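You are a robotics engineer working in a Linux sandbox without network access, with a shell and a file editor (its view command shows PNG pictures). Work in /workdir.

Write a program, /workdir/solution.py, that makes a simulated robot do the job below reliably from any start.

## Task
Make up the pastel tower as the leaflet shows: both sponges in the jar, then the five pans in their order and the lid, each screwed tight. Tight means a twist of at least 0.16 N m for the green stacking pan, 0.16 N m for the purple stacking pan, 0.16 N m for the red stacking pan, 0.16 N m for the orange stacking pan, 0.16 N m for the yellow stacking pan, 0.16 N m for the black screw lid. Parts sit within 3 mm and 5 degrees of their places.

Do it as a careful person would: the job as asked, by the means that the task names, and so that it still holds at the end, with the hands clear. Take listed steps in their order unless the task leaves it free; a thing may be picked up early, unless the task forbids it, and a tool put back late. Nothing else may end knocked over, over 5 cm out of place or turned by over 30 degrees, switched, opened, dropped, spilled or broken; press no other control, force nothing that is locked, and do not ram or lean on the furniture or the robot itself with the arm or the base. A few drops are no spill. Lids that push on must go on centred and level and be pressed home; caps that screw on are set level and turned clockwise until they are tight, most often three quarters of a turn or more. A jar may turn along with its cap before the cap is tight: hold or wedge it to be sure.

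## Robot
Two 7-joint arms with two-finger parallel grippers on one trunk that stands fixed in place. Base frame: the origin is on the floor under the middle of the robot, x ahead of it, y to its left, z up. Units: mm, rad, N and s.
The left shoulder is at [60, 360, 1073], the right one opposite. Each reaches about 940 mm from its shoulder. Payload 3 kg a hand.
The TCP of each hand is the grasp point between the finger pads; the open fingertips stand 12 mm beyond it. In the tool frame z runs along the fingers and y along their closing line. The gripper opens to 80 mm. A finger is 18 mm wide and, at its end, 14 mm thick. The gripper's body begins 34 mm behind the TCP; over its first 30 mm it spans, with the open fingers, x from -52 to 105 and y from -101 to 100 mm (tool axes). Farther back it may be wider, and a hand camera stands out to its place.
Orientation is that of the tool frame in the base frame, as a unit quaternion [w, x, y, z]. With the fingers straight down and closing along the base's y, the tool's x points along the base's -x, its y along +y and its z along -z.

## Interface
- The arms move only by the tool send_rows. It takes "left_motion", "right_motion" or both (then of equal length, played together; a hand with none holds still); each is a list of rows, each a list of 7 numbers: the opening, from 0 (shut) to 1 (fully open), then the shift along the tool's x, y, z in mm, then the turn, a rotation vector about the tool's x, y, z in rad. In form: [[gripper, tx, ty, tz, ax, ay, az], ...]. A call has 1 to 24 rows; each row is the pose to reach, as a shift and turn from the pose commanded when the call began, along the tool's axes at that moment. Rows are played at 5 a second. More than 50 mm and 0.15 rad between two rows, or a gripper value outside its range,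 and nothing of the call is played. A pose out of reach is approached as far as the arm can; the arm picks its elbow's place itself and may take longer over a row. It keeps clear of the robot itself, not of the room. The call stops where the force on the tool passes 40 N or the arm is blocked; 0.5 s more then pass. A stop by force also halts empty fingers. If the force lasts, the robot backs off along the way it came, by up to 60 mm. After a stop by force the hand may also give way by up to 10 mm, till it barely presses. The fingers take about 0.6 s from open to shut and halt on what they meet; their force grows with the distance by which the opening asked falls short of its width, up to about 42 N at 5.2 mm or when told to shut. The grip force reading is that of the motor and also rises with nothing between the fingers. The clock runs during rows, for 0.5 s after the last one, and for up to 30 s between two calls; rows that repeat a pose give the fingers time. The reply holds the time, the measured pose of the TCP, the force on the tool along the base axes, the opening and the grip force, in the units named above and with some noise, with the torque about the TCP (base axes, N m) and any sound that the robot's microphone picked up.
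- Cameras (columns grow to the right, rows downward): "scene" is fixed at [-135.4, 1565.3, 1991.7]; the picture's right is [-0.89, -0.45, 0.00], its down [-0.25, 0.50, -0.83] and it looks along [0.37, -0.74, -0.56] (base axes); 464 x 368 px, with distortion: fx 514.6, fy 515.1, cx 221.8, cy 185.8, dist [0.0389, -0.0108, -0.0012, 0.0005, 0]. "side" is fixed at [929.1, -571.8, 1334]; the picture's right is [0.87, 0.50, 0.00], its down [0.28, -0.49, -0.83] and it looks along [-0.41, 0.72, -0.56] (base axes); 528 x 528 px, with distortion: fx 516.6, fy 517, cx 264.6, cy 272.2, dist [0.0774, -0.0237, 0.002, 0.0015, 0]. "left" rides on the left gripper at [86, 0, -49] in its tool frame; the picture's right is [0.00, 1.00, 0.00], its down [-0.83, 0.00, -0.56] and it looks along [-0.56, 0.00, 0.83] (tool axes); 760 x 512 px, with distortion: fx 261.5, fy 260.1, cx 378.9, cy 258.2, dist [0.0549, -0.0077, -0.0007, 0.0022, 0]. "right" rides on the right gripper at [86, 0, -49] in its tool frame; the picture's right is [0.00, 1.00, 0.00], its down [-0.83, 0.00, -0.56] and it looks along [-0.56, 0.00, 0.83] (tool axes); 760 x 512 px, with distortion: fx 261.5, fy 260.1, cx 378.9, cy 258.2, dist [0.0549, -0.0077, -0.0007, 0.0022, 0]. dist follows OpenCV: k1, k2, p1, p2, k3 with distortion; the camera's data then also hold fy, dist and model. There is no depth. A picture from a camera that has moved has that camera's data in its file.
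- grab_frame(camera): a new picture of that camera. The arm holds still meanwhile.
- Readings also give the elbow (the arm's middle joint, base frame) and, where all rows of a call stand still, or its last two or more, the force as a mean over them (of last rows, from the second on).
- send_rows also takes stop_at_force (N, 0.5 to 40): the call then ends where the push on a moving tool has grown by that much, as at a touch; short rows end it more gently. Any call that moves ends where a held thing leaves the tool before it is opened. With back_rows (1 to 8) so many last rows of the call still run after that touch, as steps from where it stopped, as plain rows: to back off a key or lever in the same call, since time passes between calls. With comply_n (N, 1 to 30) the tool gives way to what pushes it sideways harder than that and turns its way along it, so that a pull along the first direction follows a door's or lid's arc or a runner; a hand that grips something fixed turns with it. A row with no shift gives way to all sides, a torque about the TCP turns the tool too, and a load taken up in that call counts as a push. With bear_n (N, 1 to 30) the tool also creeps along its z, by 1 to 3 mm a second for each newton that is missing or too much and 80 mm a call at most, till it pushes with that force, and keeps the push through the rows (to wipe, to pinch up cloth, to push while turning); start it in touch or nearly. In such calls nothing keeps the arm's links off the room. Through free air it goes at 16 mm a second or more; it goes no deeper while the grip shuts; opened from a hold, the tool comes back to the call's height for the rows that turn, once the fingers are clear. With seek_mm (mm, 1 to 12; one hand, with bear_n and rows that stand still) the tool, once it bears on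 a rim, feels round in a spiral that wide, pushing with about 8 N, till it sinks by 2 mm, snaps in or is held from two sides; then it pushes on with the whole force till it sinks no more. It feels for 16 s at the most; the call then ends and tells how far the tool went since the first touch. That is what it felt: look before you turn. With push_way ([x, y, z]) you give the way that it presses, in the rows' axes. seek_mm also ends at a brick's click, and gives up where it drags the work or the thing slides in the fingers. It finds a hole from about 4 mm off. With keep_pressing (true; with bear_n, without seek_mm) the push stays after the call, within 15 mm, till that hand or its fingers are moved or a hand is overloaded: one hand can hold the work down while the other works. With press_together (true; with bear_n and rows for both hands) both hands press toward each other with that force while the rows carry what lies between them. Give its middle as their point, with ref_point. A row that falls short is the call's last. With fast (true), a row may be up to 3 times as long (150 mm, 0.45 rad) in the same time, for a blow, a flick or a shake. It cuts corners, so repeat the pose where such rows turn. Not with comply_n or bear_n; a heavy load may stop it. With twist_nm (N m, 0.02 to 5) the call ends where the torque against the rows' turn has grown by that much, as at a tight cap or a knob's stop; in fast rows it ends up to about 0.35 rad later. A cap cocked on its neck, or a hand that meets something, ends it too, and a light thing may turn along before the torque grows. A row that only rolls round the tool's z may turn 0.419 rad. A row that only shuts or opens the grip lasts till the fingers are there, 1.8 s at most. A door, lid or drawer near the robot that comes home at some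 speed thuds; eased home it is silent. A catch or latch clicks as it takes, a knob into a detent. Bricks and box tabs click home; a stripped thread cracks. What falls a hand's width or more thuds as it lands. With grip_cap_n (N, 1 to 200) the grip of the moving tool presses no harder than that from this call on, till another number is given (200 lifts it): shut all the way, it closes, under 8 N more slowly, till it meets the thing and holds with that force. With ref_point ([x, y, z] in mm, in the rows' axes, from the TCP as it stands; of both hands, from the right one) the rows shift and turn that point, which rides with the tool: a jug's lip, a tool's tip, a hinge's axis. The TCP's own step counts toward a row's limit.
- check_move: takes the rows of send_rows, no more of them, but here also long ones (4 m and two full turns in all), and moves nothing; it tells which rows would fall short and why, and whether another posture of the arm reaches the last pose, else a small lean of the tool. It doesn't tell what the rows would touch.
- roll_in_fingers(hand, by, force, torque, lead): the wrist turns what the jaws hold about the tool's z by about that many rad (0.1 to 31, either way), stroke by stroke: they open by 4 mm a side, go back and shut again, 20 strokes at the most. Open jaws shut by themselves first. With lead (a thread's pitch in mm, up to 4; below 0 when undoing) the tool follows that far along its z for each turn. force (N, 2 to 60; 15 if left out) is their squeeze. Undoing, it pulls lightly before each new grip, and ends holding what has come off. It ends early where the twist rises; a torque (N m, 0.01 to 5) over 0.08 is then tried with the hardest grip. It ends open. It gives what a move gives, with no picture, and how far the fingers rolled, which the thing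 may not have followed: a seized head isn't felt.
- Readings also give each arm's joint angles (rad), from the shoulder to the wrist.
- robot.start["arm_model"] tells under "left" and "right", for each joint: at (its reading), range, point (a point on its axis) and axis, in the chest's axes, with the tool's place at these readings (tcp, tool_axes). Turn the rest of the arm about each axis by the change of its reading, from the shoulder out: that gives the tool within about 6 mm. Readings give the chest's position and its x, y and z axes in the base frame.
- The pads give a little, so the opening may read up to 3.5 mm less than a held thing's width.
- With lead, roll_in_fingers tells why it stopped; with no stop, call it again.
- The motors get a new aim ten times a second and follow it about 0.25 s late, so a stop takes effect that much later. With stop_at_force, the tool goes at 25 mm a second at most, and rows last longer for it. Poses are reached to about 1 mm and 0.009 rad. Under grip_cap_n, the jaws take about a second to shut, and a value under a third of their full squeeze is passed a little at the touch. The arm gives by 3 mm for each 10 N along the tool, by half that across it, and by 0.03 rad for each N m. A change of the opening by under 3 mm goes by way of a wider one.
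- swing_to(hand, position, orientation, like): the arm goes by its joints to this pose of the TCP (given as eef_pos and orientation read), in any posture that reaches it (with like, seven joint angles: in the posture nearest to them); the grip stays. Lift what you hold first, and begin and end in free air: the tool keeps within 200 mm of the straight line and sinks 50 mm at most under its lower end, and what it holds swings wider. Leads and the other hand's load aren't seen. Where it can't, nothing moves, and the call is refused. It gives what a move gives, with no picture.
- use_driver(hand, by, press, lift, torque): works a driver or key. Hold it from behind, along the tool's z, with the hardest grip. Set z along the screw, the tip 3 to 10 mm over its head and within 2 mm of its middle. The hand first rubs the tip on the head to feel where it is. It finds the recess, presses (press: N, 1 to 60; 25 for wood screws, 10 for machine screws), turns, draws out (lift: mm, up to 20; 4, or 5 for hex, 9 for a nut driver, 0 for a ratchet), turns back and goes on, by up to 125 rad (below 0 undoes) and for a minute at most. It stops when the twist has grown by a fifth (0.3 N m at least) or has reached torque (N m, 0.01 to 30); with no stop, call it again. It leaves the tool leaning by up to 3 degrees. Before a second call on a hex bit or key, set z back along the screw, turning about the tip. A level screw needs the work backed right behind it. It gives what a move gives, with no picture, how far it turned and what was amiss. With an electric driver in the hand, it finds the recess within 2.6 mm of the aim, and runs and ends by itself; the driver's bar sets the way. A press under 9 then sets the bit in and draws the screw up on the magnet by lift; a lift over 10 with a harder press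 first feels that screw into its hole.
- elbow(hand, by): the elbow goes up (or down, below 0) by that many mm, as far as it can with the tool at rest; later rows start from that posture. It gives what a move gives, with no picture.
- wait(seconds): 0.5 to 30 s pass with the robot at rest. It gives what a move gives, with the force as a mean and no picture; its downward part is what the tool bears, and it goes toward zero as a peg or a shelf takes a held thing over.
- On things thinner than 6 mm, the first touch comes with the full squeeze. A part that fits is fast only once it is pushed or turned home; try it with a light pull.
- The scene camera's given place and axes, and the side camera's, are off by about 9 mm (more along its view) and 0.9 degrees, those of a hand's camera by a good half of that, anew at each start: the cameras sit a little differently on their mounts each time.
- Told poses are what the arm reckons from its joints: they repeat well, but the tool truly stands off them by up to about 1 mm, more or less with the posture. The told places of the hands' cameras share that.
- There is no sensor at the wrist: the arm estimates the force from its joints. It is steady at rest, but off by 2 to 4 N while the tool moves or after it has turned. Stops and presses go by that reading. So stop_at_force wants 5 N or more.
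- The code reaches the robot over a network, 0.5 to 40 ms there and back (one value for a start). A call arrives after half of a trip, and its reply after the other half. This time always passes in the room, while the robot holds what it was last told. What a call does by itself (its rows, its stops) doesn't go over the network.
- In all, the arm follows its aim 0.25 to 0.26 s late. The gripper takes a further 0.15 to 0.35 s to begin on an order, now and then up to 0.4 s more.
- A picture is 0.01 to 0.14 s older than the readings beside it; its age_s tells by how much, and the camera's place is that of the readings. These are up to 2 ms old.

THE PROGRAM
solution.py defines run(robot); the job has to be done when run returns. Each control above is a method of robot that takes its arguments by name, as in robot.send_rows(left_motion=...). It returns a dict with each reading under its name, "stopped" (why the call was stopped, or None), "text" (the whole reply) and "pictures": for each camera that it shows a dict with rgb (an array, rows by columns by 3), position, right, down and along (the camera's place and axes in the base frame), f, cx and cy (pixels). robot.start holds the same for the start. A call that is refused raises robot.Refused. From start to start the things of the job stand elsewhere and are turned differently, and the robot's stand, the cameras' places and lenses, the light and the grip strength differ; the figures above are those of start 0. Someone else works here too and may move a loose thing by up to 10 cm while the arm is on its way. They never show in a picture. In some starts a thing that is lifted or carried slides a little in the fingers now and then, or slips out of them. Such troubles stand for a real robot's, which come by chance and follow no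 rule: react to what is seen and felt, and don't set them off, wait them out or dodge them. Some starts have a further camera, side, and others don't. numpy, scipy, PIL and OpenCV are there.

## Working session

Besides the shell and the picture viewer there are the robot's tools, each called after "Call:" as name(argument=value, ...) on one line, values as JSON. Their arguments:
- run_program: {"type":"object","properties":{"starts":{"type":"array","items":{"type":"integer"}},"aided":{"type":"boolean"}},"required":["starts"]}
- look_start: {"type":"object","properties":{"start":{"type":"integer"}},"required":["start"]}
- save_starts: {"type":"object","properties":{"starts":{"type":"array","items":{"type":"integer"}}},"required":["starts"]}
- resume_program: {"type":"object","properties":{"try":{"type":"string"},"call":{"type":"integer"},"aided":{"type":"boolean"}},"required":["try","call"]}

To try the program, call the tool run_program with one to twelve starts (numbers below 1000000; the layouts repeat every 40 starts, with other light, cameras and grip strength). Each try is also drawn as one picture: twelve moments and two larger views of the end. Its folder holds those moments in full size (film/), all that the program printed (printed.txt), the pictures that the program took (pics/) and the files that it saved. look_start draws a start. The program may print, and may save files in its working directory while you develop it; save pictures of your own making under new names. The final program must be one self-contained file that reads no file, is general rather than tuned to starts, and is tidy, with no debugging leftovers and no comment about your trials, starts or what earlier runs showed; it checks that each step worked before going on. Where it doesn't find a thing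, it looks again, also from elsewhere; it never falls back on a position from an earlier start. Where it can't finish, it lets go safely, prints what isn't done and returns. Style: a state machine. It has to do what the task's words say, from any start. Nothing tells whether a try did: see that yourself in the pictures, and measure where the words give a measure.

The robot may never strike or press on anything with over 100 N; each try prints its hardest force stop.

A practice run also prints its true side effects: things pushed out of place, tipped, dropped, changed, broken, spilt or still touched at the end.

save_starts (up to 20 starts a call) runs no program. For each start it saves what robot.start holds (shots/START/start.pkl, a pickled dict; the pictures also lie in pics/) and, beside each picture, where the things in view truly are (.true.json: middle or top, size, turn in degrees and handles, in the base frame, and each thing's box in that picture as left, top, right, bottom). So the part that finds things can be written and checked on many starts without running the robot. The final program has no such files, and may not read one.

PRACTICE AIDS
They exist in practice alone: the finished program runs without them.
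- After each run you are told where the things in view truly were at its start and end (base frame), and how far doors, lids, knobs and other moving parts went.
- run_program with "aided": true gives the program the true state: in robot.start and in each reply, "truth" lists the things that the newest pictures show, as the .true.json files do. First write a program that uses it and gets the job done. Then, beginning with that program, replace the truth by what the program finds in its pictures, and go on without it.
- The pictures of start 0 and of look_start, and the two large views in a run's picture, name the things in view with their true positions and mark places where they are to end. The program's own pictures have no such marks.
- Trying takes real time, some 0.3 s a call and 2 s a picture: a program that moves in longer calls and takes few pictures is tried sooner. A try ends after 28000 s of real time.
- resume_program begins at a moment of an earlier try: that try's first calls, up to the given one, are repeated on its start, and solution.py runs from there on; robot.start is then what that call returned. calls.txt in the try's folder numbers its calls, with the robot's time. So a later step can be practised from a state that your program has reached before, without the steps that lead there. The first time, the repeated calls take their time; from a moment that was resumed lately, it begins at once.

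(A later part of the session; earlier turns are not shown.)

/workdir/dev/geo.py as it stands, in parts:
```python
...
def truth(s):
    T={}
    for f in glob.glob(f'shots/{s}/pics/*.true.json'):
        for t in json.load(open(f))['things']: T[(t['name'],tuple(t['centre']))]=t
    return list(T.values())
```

```bash
cd /workdir; ls; ls dev runs; cat dev/lib.py; cat dev/geo.py; cat dev/mont.py
```

```text
dev
pics
runs
shots
solution.py
start0
tools_list.py
v
dev:
e1.py
e2.py
e3.py
e4.py
e5.py
e6.py
e7.py
e8.py
geo.py
lib.py
mont.py

runs:
002_start1
004_start0
005_start25
006_start25
007_start25
008_start25
009_start25
010_start25
011_start25
012_start0
012_start1
012_start10
012_start11
012_start2
012_start3
012_start4
012_start5
012_start6
012_start7
012_start8
012_start9
import numpy as np, cv2, pickle, time
from scipy.spatial.transform import Rotation as Rot
np.set_printoptions(precision=2, suppress=True, linewidth=200)
DOWN = np.diag([-1., 1., -1.])
def Rz(a): return Rot.from_rotvec([0,0,a]).as_matrix()
def Ry(a): return Rot.from_rotvec([0,a,0]).as_matrix()
def Rx(a): return Rot.from_rotvec([a,0,0]).as_matrix()
def qmat(q): return Rot.from_quat([q[1],q[2],q[3],q[0]]).as_matrix()
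def matq(R):
    q=Rot.from_matrix(R).as_quat(); return [float(q[3]),float(q[0]),float(q[1]),float(q[2])]
class Bot:
    def __init__(s, robot):
        s.r=robot; s.last=dict(robot.start); s.g={h:1.0 for h in('left','right')}; s.truth={}; s.n=0; s.note(robot.start); s.cmd={h:s.pose(h) for h in('left','right')}
        for h in s.g:
            if s.last[h+'_grasp_force']>3: s.g[h]=0.0
    def note(s, rep):
        s.last.update({k:v for k,v in rep.items()})
        for t in rep.get('truth') or []:
            if isinstance(t,dict):
                s.truth.setdefault(t['name'],[])
        s.rep=rep
        return rep
    def pose(s,h): return np.array(s.last[h+'_eef_pos'],float), qmat(s.last[h+'_orientation'])
    def show(s,h,tag=''):
        p,R=s.pose(h); L=s.last
        print(f"{tag:14s} t={L['time_s']:.1f} p={p} yaw={np.degrees(np.arctan2(-R[1,0],-R[0,0])):.1f} F={L[h+'_ft_force']} T={L[h+'_ft_torque']} w={L[h+'_gripper_width']} gf={L[h+'_grasp_force']} stop={(L['stopped'] or '')[:90]}")
    def rows(s,h,rows,**kw):
        s.g[h]=rows[-1][0]
        rep=s.note(s.r.send_rows(**{h+'_motion':[[float(x) for x in r] for r in rows]},**kw))
        p0,R0=s.cmd[h]; r=np.array(rows[-1],float)
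        if rep['stopped'] or 'out of reach' in rep['text'] or any(k in kw for k in('bear_n','comply_n')): s.cmd[h]=s.pose(h)
        else: s.cmd[h]=(p0+R0@r[1:4],R0@Rot.from_rotvec(r[4:]).as_matrix())
        return rep
    def goto(s,h,p,R=None,g=None,step=40,astep=0.12,hold=0,**kw):
        if g is None: g=s.g[h]
        while True:
            p0,R0=s.cmd[h]
            if R is None: R=R0
            d=R0.T@(np.array(p,float)-p0); w=Rot.from_matrix(R0.T@R).as_rotvec()
            n=int(max(1,np.ceil(np.linalg.norm(d)/step),np.ceil(np.linalg.norm(w)/astep)))
            m=min(n,24-hold)
            rows=[[g,*(d*k/n),*(w*k/n)] for k in range(1,m+1)]
            rows+= [rows[-1]]*hold
            rep=s.rows(h,rows,**kw)
            if m==n or rep['stopped']: return rep
    def grip(s,h,g,n=1,**kw): return s.rows(h,[[g,0,0,0,0,0,0]]*n,**kw)
    def pic(s,cam,name=None):
        rep=s.note(s.r.grab_frame(camera=cam))
        P=rep['pictures'][cam]
        if name:
            pickle.dump(dict(pic=P,truth=rep.get('truth'),read={k:v for k,v in s.last.items() if k not in('pictures','truth')}),open(name+'.pkl','wb'))
        return P

def tr(b,cam,names,name=None):
    b.pic(cam,name); out={}
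    for t in b.rep['truth']:
        if any(n in t['name'] for n in names): out[t['name']]=t
    print('      ',' | '.join(f"{k[:8]} {t['centre']} y{t['yaw']} t{t['tilt']} {t['foot_top_z']}" for k,t in out.items()))
    return out
def extra(b):
    x=[l for l in b.rep['text'].split('\n') if not l.startswith(('left_','right_','chest','time_s','right joints','left joints'))]
    if x: print('   >>',x)
def settle(b,h,p,R,n=2):
    for k in range(n):
        b.cmd[h]=b.pose(h); b.goto(h,p,R,hold=3)
def tq(b,h,n=8):
    v=[]
    for k in range(n):
        b.note(b.r.wait(seconds=0.5)); v.append(b.last[h+'_ft_torque'][2])
    return f"Tz {np.mean(v):.3f} sd {np.std(v):.3f} {v}"
import numpy as np, cv2, pickle, json, glob
def rays(P,uv):
    uv=np.asarray(uv,float).reshape(-1,1,2)
    K=np.array([[P['f'],0,P['cx']],[0,P.get('fy',P['f']),P['cy']],[0,0,1]])
    n=cv2.undistortPoints(uv,K,np.array(P['dist'],float)).reshape(-1,2)
    return n[:,:1]*np.array(P['right'])+n[:,1:]*np.array(P['down'])+np.array(P['along'])
def onz(P,uv,z):
    d=rays(P,uv); o=np.array(P['position']); return o+d*((z-o[2])/d[:,2:3])
def proj(P,X):
    X=np.asarray(X,float); d=X-np.array(P['position'])
    z=d@np.array(P['along']); zz=np.maximum(z,1e-3); x=d@np.array(P['right'])/zz; y=d@np.array(P['down'])/zz
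    k1,k2,p1,p2,k3=P['dist']; r2=x*x+y*y; s=1+r2*(k1+r2*(k2+r2*k3))
    xd=x*s+2*p1*x*y+p2*(r2+2*x*x); yd=y*s+p1*(r2+2*y*y)+2*p2*x*y
    uv=np.stack([P['f']*xd+P['cx'],P['fy']*yd+P['cy']],-1); uv[(z<1)|(r2>4.5)]=-1e4
    return uv
def top(P,z,x0,x1,y0,y1,res=1):
    xs=np.arange(x1,x0,-res); ys=np.arange(y1,y0,-res); X,Y=np.meshgrid(xs,ys,indexing='ij')
    uv=proj(P,np.stack([X,Y,np.full_like(X,z,dtype=float)],-1)).astype(np.float32)
    return cv2.remap(P['rgb'],uv[...,0],uv[...,1],cv2.INTER_LINEAR)
def truth(s):
    T={}
    for f in glob.glob(f'shots/{s}/pics/*.true.json'):
        for t in json.load(open(f))['things']: T[(t['name'],tuple(t['centre']))]=t
    return list(T.values())
import sys,cv2,numpy as np
out=sys.argv[1]; cols=int(sys.argv[2]); sc=float(sys.argv[3]); fs=sys.argv[4:]
ims=[]
for f in fs:
    im=cv2.imread(f)
    if sc!=1: im=cv2.resize(im,None,fx=sc,fy=sc,interpolation=cv2.INTER_AREA if sc<1 else cv2.INTER_CUBIC)
    cv2.putText(im,f.split('/')[-1][:-4],(3,14),0,0.5,(0,255,255),1); ims.append(im)
H=max(i.shape[0] for i in ims); W=max(i.shape[1] for i in ims)
ims=[cv2.copyMakeBorder(i,0,H-i.shape[0],0,W-i.shape[1],0) for i in ims]
while len(ims)%cols: ims.append(np.zeros_like(ims[0]))
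cv2.imwrite(out,np.vstack([np.hstack(ims[i:i+cols]) for i in range(0,len(ims),cols)]),[1,90] if out.endswith('jpg') else [])
```

```bash
cd /workdir; ls runs/012_start0 | head -80; cat dev/e8.py; head -c 2500 runs/012_start0/printed.txt; du -sh runs/*; df -h /workdir | tail -1
```

```text
cal0_0_sponge.pkl
cal0_1_red.pkl
cal1_0_sponge.pkl
cal1_1_red.pkl
calls.txt
film
film.png
grip_0_sponge.pkl
grip_1_red.pkl
grip_3_black.pkl
grip_4_round.pkl
grip_5_purple.pkl
grip_6_round.pkl
grip_7_yellow.pkl
grip_8_orange.pkl
held_0_sponge.pkl
held_1_red.pkl
held_3_black.pkl
held_4_round.pkl
held_5_purple.pkl
held_6_round.pkl
held_7_yellow.pkl
held_8_orange.pkl
high_0_sponge.pkl
high_1_red.pkl
high_3_black.pkl
high_4_round.pkl
high_5_purple.pkl
high_6_round.pkl
high_7_yellow.pkl
high_8_orange.pkl
hover_0_sponge.pkl
hover_1_red.pkl
hover_3_black.pkl
hover_4_round.pkl
hover_5_purple.pkl
hover_6_round.pkl
hover_7_yellow.pkl
hover_8_orange.pkl
pics
printed.txt
solution.py
survey_left_0.pkl
survey_left_1.pkl
survey_left_2.pkl
survey_right_0.pkl
survey_right_1.pkl
survey_right_2.pkl
KEYS=('stacking','sponge','screw lid')
def look(b,h,name):
    b.pic(h,name); return [t for t in b.rep['truth'] if any(k in t['name'] for k in KEYS)]
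def near(T,name,p):
    c=[t for t in T if t['name']==name]
    return min(c,key=lambda t:np.linalg.norm(np.array(t['centre'][:2])-p[:2])) if c else None
def inhand(b,h,t):
    if t is None: return 'unseen'
    p,R=b.pose(h); return f"{R.T@(np.array(t['centre'])-p)} t{t['tilt']} w{b.last[h+'_gripper_width']}"
def run(robot):
    b=Bot(robot); S={'left':1,'right':-1}
    pet=min([t['centre'] for t in robot.start['truth'] if t['name']=='small petal'],key=lambda c:c[1])
    parts={}
    for t in robot.start['truth']:
        if any(k in t['name'] for k in KEYS): parts[(t['name'],tuple(t['centre']))]=t
    for h in S: b.goto(h,[420,S[h]*400,1080],DOWN)
    for h in S:
        s=S[h]
        for k,(x,y,z,yaw,tilt) in enumerate(((520,240,1090,0,0.35),(640,200,1090,0.5,0.5),(540,20,1060,-0.5,0.3))):
            b.goto(h,[x,s*y,z],Rz(s*yaw)@Ry(tilt)@DOWN,hold=3); extra(b)
            for t in look(b,h,f'survey_{h}_{k}'): parts[(t['name'],tuple(t['centre']))]=t
        b.goto(h,[400,s*400,1000],DOWN)
    cur=None
    for i,t in enumerate(sorted(parts.values(),key=lambda t:t['centre'][1])):
        p=np.array(t['centre']); h='left' if p[1]>0 else 'right'; s=S[h]; name=t['name']; tag=f"{i}_{name.split()[0]}"
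        if np.hypot(p[0]-60,p[1]-360*s)>790: continue
        if cur and cur!=h: b.goto(cur,b.cmd[cur][0]+[0,0,100]); b.goto(cur,[400,S[cur]*400,1000],DOWN)
        cur=h
        R=Rz(np.pi/2)@DOWN if p[1]>pet[1]-140 else DOWN
        b.goto(h,[p[0],p[1],860],R,g=1,hold=2); T=look(b,h,f'high_{tag}'); u=near(T,name,p)
        if u and np.linalg.norm(np.array(u['centre'])-p)>2: print('MOVED(high)',name,p,u['centre']); p=np.array(u['centre'])
        b.goto(h,[p[0],p[1],805],R,hold=3); T=look(b,h,f'hover_{tag}'); u=near(T,name,p)
        if u and np.linalg.norm(np.array(u['centre'])-p)>2: print('MOVED(hover)',name,p,u['centre']); p=np.array(u['centre']); b.goto(h,[p[0],p[1],805],R,hold=3)
        if name in('sponge jar',) or (name.startswith('red') and p[0]<pet[0]+200):
            for k,a in enumerate((0.9,-0.9) if p[0]>pet[0]+200 else (1.6,-1.6)):
                b.goto(h,[p[0],p[1],805+30*k],Rz(a)@DOWN,hold=3); look(b,h,f'cal{k}_{tag}')
            b.goto(h,[p[0],p[1],805],R,hold=1)
        z={'round':758,'spong':762}.get(name[:5],754)
        b.goto(h,[p[0],p[1],z],R,g=0.7 if name[:5]=='round' else 0.9,step=10,hold=2,stop_at_force=10)
        if b.rep['stopped']: print('STOP down',name,b.pose(h)[0]); b.goto(h,[p[0],p[1],840],R); continue
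        b.grip(h,0,grip_cap_n=10 if name[:5]=='round' else 200); gf=b.last[h+'_grasp_force']
        T=look(b,h,f'grip_{tag}'); u=near(T,name,p); a=inhand(b,h,u)
        if u and np.linalg.norm(np.array(u['centre'])-p)>3: print('MOVED(grip)',name,p,u['centre'])
        q=np.array([p[0]-60,p[1]-s*100,850]); lost=False
        for w in ([p[0],p[1],850],q,[p[0],p[1],850]):
            b.goto(h,w,R)
            if b.rep['stopped'] or b.last[h+'_gripper_width']<25: print('LOST',name,'at',b.pose(h)[0],b.last[h+'_gripper_width']); extra(b); lost=True; break
        T=look(b,h,f'held_{tag}'); u=near(T,name,p)
        print(h,name[:12],'gf',gf,a,'->',inhand(b,h,u), u['centre'] if lost and u else '')
        if not lost: b.goto(h,[p[0],p[1],z+12],R); b.goto(h,[p[0],p[1],z+1],R,step=4,stop_at_force=10)
        b.grip(h,0.7 if name[:5]=='round' else 0.9,n=3); b.goto(h,[*b.cmd[h][0][:2],860],R)
MOVED(hover) sponge jar [ 683. -200.  757.] [747.0, -173.0, 757.0]
right sponge jar gf 41.7 [-0.51  0.51  4.8 ] t0 w54.1 -> [-0.69 -0.11  4.6 ] t0 w54.1 
LOST red stacking pan at [ 580.9 -144.2  832.5] 0.0
   >> ['right hand out of reach, approached as far as the arm can: row 1 (row 1: joint 7 at its end (1 is at the shoulder); short by 1.0 mm and 0.105 rad)']
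right red stacking gf 32.0 [ 1.31 -0.99 82.5 ] t0 w0.0 -> [ 1.31 -0.99 82.5 ] t0 w0.0 [580.0, -143.0, 750.0]
LOST black screw lid at [ 580.9 -144.2  832.5] 0.0
   >> ['right hand out of reach, approached as far as the arm can: row 1 (row 1: joint 7 at its end (1 is at the shoulder); short by 12.0 mm and 0.105 rad)']
right black screw  gf 32.5 [ 59.88 135.7   86.87] t0 w0.0 -> [ 59.88 135.7   86.87] t0 w0.0 [709.0, -69.0, 746.0]
left round tintin gf 10.7 [-0.2  0.8 11. ] t0 w38.4 -> [-0.4  -0.06 10.8 ] t1 w38.4 
left purple stack gf 41.7 [0.01 0.31 4.2 ] t0 w54.3 -> [-0.2  -0.09  4.8 ] t0 w54.3 
left round tintin gf 10.3 [-0.78  0.92 10.9 ] t0 w38.4 -> [-0.    0.04 11.2 ] t0 w38.4 
left yellow stack gf 42.1 [-0.91  0.5   4.  ] t0 w54.5 -> [-1.   -0.11  4.2 ] t0 w54.5 
left orange stack gf 42.0 [-0.6   0.29  4.3 ] t0 w54.5 -> [-0.6  0.6  4.1] t0 w54.5 
1.7M	runs/002_start1
22M	runs/004_start0
14M	runs/005_start25
9.5M	runs/006_start25
13M	runs/007_start25
11M	runs/008_start25
19M	runs/009_start25
9.1M	runs/010_start25
9.7M	runs/011_start25
72M	runs/012_start0
79M	runs/012_start1
79M	runs/012_start10
74M	runs/012_start11
76M	runs/012_start2
69M	runs/012_start3
36M	runs/012_start4
34M	runs/012_start5
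78M	runs/012_start6
80M	runs/012_start7
82M	runs/012_start8
78M	runs/012_start9
/dev/vda        252G  2.5G   79G   4% /
```

```bash
cd /workdir; cat dev/e7.py; cat runs/011_start25/printed.txt | head -50; python -c "
import pickle
s=pickle.load(open('shots/0/start.pkl','rb'))
print(s.keys()); print(s['text'][:1500]); print(s['arm_model'])"
```

```text
def rel(b):
    b.pic('right'); T={t['name']:t for t in b.rep['truth']}
    j=T['sponge jar']; g=T['green stacking pan']
    return f"rel {(g['yaw']-j['yaw'])%360} jar {j['centre']} {j['yaw']}"
def run(robot):
    b=Bot(robot); h='right'
    b.grip(h,0.85,n=3)
    b.goto(h,b.cmd[h][0]+[0,0,10]); b.show(h)
    R=Rz(2.6)@DOWN
    settle(b,h,[541,-94.6,784],R); b.show(h)
    b.grip(h,0); b.show(h); print(rel(b))
    f0=b.last[h+'_ft_force'][2]
    for F in (20,28,33,36):
        for k in range(4):
            f=b.last[h+'_ft_force'][2]
            if abs(F-f)<1.2: break
            b.rows(h,[[0,0,0,min(4,(F-f)*0.27),0,0,0]]*4); b.last[h+'_ft_force']=b.last[h+'_mean force']; b.show(h,'press')
        print('cmd',b.cmd[h][0])
        for k in range(3):
            b.rows(h,[[0,0,0,0,0,0,0.05*i] for i in range(1,7)]); b.show(h,f'turn {F}'); print(rel(b)); 
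        b.note(b.r.wait(seconds=0.5)); b.show(h,'wait')
               t=101.0 p=[537.1 -97.6 776.5] yaw=14.2 F=[-3.8, -1.2, -1.4] T=[-0.33, -0.33, 0.18] w=68.5 gf=0.1 stop=
               t=107.4 p=[541.3 -94.8 784.3] yaw=149.3 F=[-2.8, 0.6, -2.5] T=[-0.2, -0.34, 0.23] w=68.5 gf=0.0 stop=
               t=109.0 p=[541.3 -94.9 784.3] yaw=149.3 F=[-3.0, 1.0, -1.9] T=[-0.26, -0.31, 0.22] w=55.1 gf=35.7 stop=
rel 117.0 jar [541.0, -94.0, 757.0] 122.0
press          t=110.4 p=[541.6 -94.5 784.2] yaw=149.3 F=[-3.95, -1.25, 7.07] T=[-0.22, -0.41, 0.17] w=55.1 gf=35.8 stop=
press          t=111.7 p=[542.3 -94.  784.1] yaw=149.3 F=[-4.51, -1.14, 14.79] T=[-0.22, -0.36, 0.16] w=55.1 gf=35.5 stop=
press          t=113.0 p=[542.5 -93.8 784.1] yaw=149.3 F=[-4.62, -1.07, 16.48] T=[-0.32, -0.3, 0.15] w=55.1 gf=36.3 stop=
press          t=114.3 p=[542.6 -93.6 784.1] yaw=149.4 F=[-4.51, -0.02, 20.27] T=[-0.3, -0.23, 0.17] w=55.1 gf=36.0 stop=
cmd [541.   -94.6  774.15]
turn 20        t=116.0 p=[543.7 -93.4 783.8] yaw=132.5 F=[-1.3, 0.6, 20.8] T=[-0.4, -0.2, 0.09] w=55.1 gf=36.1 stop=
rel 116.0 jar [543.0, -93.0, 757.0] 106.0
turn 20        t=117.8 p=[543.2 -93.3 783.9] yaw=115.0 F=[-0.3, -1.6, 16.4] T=[-0.09, -0.16, 0.08] w=55.1 gf=36.4 stop=
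rel 117.0 jar [543.0, -93.0, 757.0] 88.0
turn 20        t=119.5 p=[543.6 -93.2 783.8] yaw=97.7 F=[-7.0, -2.3, 21.7] T=[-0.07, -0.47, 0.19] w=55.1 gf=36.2 stop=
rel 117.0 jar [543.0, -93.0, 757.0] 71.0
wait           t=120.6 p=[543.7 -93.1 783.8] yaw=97.5 F=[-6.3, -2.1, 21.1] T=[-0.05, -0.47, 0.14] w=55.1 gf=35.8 stop=
press          t=121.9 p=[543.8 -93.  783.8] yaw=97.5 F=[-5.96, -1.03, 22.9] T=[-0.08, -0.43, 0.15] w=55.1 gf=35.8 stop=
press          t=123.2 p=[544.  -92.7 783.8] yaw=97.5 F=[-5.93, -2.61, 26.78] T=[-0.2, -0.47, 0.12] w=55.1 gf=35.8 stop=
press          t=124.5 p=[544.1 -92.5 783.8] yaw=97.5 F=[-5.7, -2.06, 26.49] T=[-0.23, -0.4, 0.1] w=55.1 gf=36.5 stop=
press          t=125.9 p=[544.1 -92.4 783.8] yaw=97.5 F=[-5.47, -1.91, 26.19] T=[-0.18, -0.44, 0.13] w=55.1 gf=36.2 stop=
cmd [541.   -94.6  770.17]
turn 28        t=127.7 p=[544.2 -92.3 783.4] yaw=80.8 F=[-3.2, -0.1, 27.4] T=[-0.22, -0.24, 0.22] w=55.1 gf=35.9 stop=
rel 112.0 jar [544.0, -92.0, 757.0] 59.0
turn 28        t=129.4 p=[544.1 -92.6 782.7] yaw=63.8 F=[-2.8, -0.1, 26.0] T=[-0.3, -0.34, 0.12] w=55.1 gf=35.8 stop=
rel 112.0 jar [544.0, -92.0, 757.0] 42.0
turn 28        t=131.2 p=[544.2 -92.6 782.6] yaw=46.2 F=[-2.7, 2.0, 23.4] T=[-0.54, -0.41, 0.21] w=55.1 gf=36.3 stop=
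rel 113.0 jar [544.0, -92.0, 757.0] 24.0
wait           t=132.2 p=[544.2 -92.6 782.6] yaw=46.2 F=[-2.4, 1.3, 23.4] T=[-0.6, -0.38, 0.13] w=55.1 gf=36.0 stop=
press          t=133.6 p=[544.2 -92.4 782.2] yaw=46.2 F=[-4.17, -0.32, 29.5] T=[-0.42, -0.38, 0.03] w=55.1 gf=35.9 stop=
press          t=134.9 p=[544.6 -92.3 782.1] yaw=46.2 F=[-4.18, -0.75, 30.28] T=[-0.44, -0.29, 0.06] w=55.1 gf=36.3 stop=
press          t=136.2 p=[544.8 -92.2 782. ] yaw=46.2 F=[-5.21, -1.19, 32.45] T=[-0.45, -0.31, 0.02] w=55.1 gf=36.3 stop=
cmd [541.  -94.6 765.9]
turn 33        t=137.9 p=[545.  -91.3 782.1] yaw=29.3 F=[-4.2, 1.1, 32.7] T=[-0.42, -0.44, 0.36] w=55.1 gf=35.9 stop=
rel 108.0 jar [545.0, -91.0, 756.0] 12.0
turn 33        t=139.7 p=[545.5 -91.6 782. ] yaw=11.9 F=[-3.0, 0.2, 30.7] T=[-0.43, -0.45, 0.37] w=55.1 gf=36.4 stop=
rel 108.0 jar [546.0, -91.0, 757.0] -5.0
turn 33        t=141.4 p=[546.  -91.9 781.9] yaw=-5.2 F=[-1.4, -0.6, 30.5] T=[-0.86, -0.46, 0.4] w=55.1 gf=36.1 stop=
rel 108.0 jar [546.0, -91.0, 757.0] -22.0
wait           t=142.5 p=[545.9 -91.9 781.9] yaw=-5.5 F=[-2.7, -0.6, 31.9] T=[-0.76, -0.49, 0.25] w=55.1 gf=35.7 stop=
press          t=143.8 p=[545.8 -91.9 781.9] yaw=-5.6 F=[-3.08, -1.29, 33.65] T=[-0.75, -0.42, 0.17] w=55.1 gf=35.9 stop=
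press          t=145.1 p=[545.7 -91.8 781.9] yaw=-5.6 F=[-3.36, -1.09, 33.79] T=[-0.77, -0.38, 0.18] w=55.1 gf=36.2 stop=
press          t=146.4 p=[545.7 -91.7 781.8] yaw=-5.6 F=[-3.83, -1.29, 36.24] T=[-0.85, -0.36, 0.2] w=55.1 gf=35.8 stop=
cmd [541.   -94.6  763.57]
turn 36        t=148.2 p=[546.9 -92.3 781.9] yaw=-22.2 F=[-2.6, -3.2, 34.9] T=[-0.77, -0.49, 0.3] w=55.1 gf=35.6 stop=
rel 102.0 jar [547.0, -92.0, 756.0] -33.0
turn 36        t=149.9 p=[546.4 -91.6 781.2] yaw=-39.5 F=[-1.5, -2.7, 31.6] T=[-0.18, -0.36, 0.4] w=55.1 gf=35.4 stop=
rel 101.0 jar [547.0, -92.0, 756.0] -49.0
turn 36        t=151.7 p=[545.5 -90.6 781. ] yaw=-56.7 F=[-5.5, 0.9, 31.9] T=[-0.45, -0.66, 0.42] w=55.1 gf=36.2 stop=
rel 102.0 jar [545.0, -91.0, 756.0] -67.0
wait           t=152.8 p=[545.6 -90.8 781. ] yaw=-57.2 F=[-5.4, 1.0, 32.5] T=[-0.5, -0.7, 0.24] w=55.1 gf=36.2 stop=
dict_keys(['stopped', 'text', 'time_s', 'left_eef_pos', 'left_orientation', 'left_ft_force', 'left_ft_torque', 'left_gripper_width', 'left_grasp_force', 'left_joint angles', 'left_elbow', 'right_eef_pos', 'right_orientation', 'right_ft_force', 'right_ft_torque', 'right_gripper_width', 'right_grasp_force', 'right_joint angles', 'right_elbow', 'chest position', 'chest axes', 'pictures', 'arm_model'])
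time_s: 0.0
left_eef_pos: [574.0, 289.6, 1066.0]
left_orientation: [0.0, 0.0, 1.0, 0.0]
left_ft_force: [0.0, 0.0, 0.0]
left_ft_torque: [0.0, 0.0, 0.0]
left_gripper_width: 80.0
left_grasp_force: 0.0
left_joint angles: [0.087, -0.08, 0.049, 2.176, 0.005, 1.045, 0.133]
left_elbow: [115.9, 351.0, 1395.0]
right_eef_pos: [633.0, -268.6, 1003.5]
right_orientation: [0.0, 0.0, 1.0, 0.0]
right_ft_force: [0.0, 0.0, 0.0]
right_ft_torque: [0.0, 0.0, 0.0]
right_gripper_width: 80.0
right_grasp_force: 0.1
right_joint angles: [0.099, 0.166, 0.061, 2.037, -0.012, 0.939, 0.168]
right_elbow: [192.1, -342.1, 1371.0]
chest position: [0.1, -0.1, 1072.9]
chest axes: [[1.0, 0.0, 0.0], [0.0, 1.0, 0.0], [0.0, 0.0, 1.0]]
{'left': {'at': [0.08674, -0.07959, 0.04852, 2.17625, 0.00506, 1.04493, 0.13299], 'range': [[-2.86234, 2.86234], [-1.72788, 1.72788], [-2.86234, 2.86234], [0.10472, 3.03687], [-2.86234, 2.86234], [-0.57596, 3.12414], [-3.64774, 2.07694]], 'point': [[60.0, 360.0, 0.0], [60.0, 360.0, 0.0], [35.0, 362.2, 315.0], [116.5, 351.1, 321.6], [486.6, 301.2, 200.1], [486.6, 301.2, 200.1], [573.8, 289.6, 93.1]], 'axis': [[0.0, 0.0, -1.0], [0.0866, 0.9962, 0.0], [0.0792, -0.0069, -0.9968], [0.1347, 0.9909, 0.0039], [-0.8572, 0.1146, 0.502], [0.1321, 0.9912, -0.0005], [0.0001, 0.0005, 1.0]], 'slides': [False, False, False, False, False, False, False], 'tcp': [573.8, 289.5, -6.9], 'tool_axes': [[-1.0, -0.0005, 0.0001], [-0.0005, 1.0, -0.0005], [-0.0001, -0.0005, -1.0]]}, 'right': {'at': [0.09966, 0.1665, 0.06109, 2.0368, -0.01292, 0.93899, 0.16738], 'range': [[-2.86234, 2.86234], [-1.72788, 1.72788], [-2.86234, 2.86234], [0.10472, 3.03687], [-2.86234, 2.86234], [-0.57596, 3.12414], [-3.64774, 2.07694]], 'point': [[60.0, -360.0, 0.0], [60.0, -360.0, 0.0], [112.1, -354.8, 311.6], [192.4, -341.7, 298.0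], [546.1, -283.0, 137.6], [546.1, -283.0, 137.6], [632.9, -268.3, 30.6]], 'axis': [[0.0, 0.0, 1.0], [-0.0995, 0.995, 0.0], [0.1649, 0.0165, 0.9862], [-0.1593, 0.9872, 0.0101], [0.7955, 0.1344, -0.5909], [-0.1668, 0.986, -0.0003], [-0.0002, -0.0003, -1.0]], 'slides': [False, False, False, False, False, False, False], 'tcp': [632.8, -268.4, -69.4], 'tool_axes': [[-1.0, -0.0003, 0.0002], [-0.0003, 1.0, -0.0003], [-0.0002, -0.0003, -1.0]]}}
```

```bash
cd /workdir; cat > dev/lay.py <<'E'
import sys; sys.path.insert(0,'dev')
from geo import *
COL={'green':(0,160,0),'purple':(160,0,160),'red':(0,0,220),'orange':(0,140,255),'yellow':(0,220,220),'black':(0,0,0),'sponge':(200,200,200),'round':(150,190,220)}
ims=[]
for s in range(40):
    im=np.full((330,420,3),255,np.uint8); sc=0.33
    f=lambda x,y:(int(210-y*sc),int(330-(x-150)*sc))
    for sy in(360,-360): cv2.circle(im,f(60,sy),int(790*sc),(220,220,220),1)
    for t in truth(s):
        c=t['centre']; k=t['name'].split()[0]
        if k in COL and any(w in t['name'] for w in('stacking','sponge','screw lid')):
            cv2.circle(im,f(*c[:2]),int(t['size'][0]/2*sc),COL[k],-1); cv2.circle(im,f(*c[:2]),int(t['size'][0]/2*sc),(0,0,0),1)
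        else:
            a=np.radians(t['yaw']); R=np.array([[np.cos(a),-np.sin(a)],[np.sin(a),np.cos(a)]])
            pts=[f(*(np.array(c[:2])+R@(np.array(t['size'][:2])/2*np.array(q)))) for q in((1,1),(1,-1),(-1,-1),(-1,1))]
            cv2.polylines(im,[np.array(pts)],True,(255,100,0),1)
    cv2.putText(im,str(s),(3,16),0,0.6,(0,0,0),2); cv2.line(im,f(150,0),f(1100,0),(230,230,230)); cv2.rectangle(im,(0,0),(419,329),(0,0,0))
    ims.append(im)
for j in range(2):
    cv2.imwrite(f'v/lay{j}.png',np.vstack([np.hstack(ims[j*20+i:j*20+i+4]) for i in range(0,20,4)]))
print(truth(11)[0])
print([(t['name'],t['centre']) for t in truth(11) if any(w in t['name'] for w in('stacking','sponge','screw lid','leaflet'))])
E
python dev/lay.py
```

```text
{'name': 'sponge jar', 'centre': [563.0, 152.0, 757.0], 'size': [56.0, 55.0, 34.0], 'yaw': 99.0, 'tilt': 0, 'foot_top_z': [740.0, 774.0], 'box': [251, 156, 299, 201]}
[('sponge jar', [563.0, 152.0, 757.0]), ('round tinting sponge', [698.0, -153.0, 747.0]), ('round tinting sponge', [625.0, 45.0, 747.0]), ('green stacking pan', [722.0, -62.0, 750.0]), ('purple stacking pan', [667.0, 139.0, 750.0]), ('red stacking pan', [618.0, -215.0, 750.0]), ('orange stacking pan', [724.0, 294.0, 750.0]), ('yellow stacking pan', [615.0, -46.0, 750.0]), ('black screw lid', [805.0, -90.0, 746.0])]
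```

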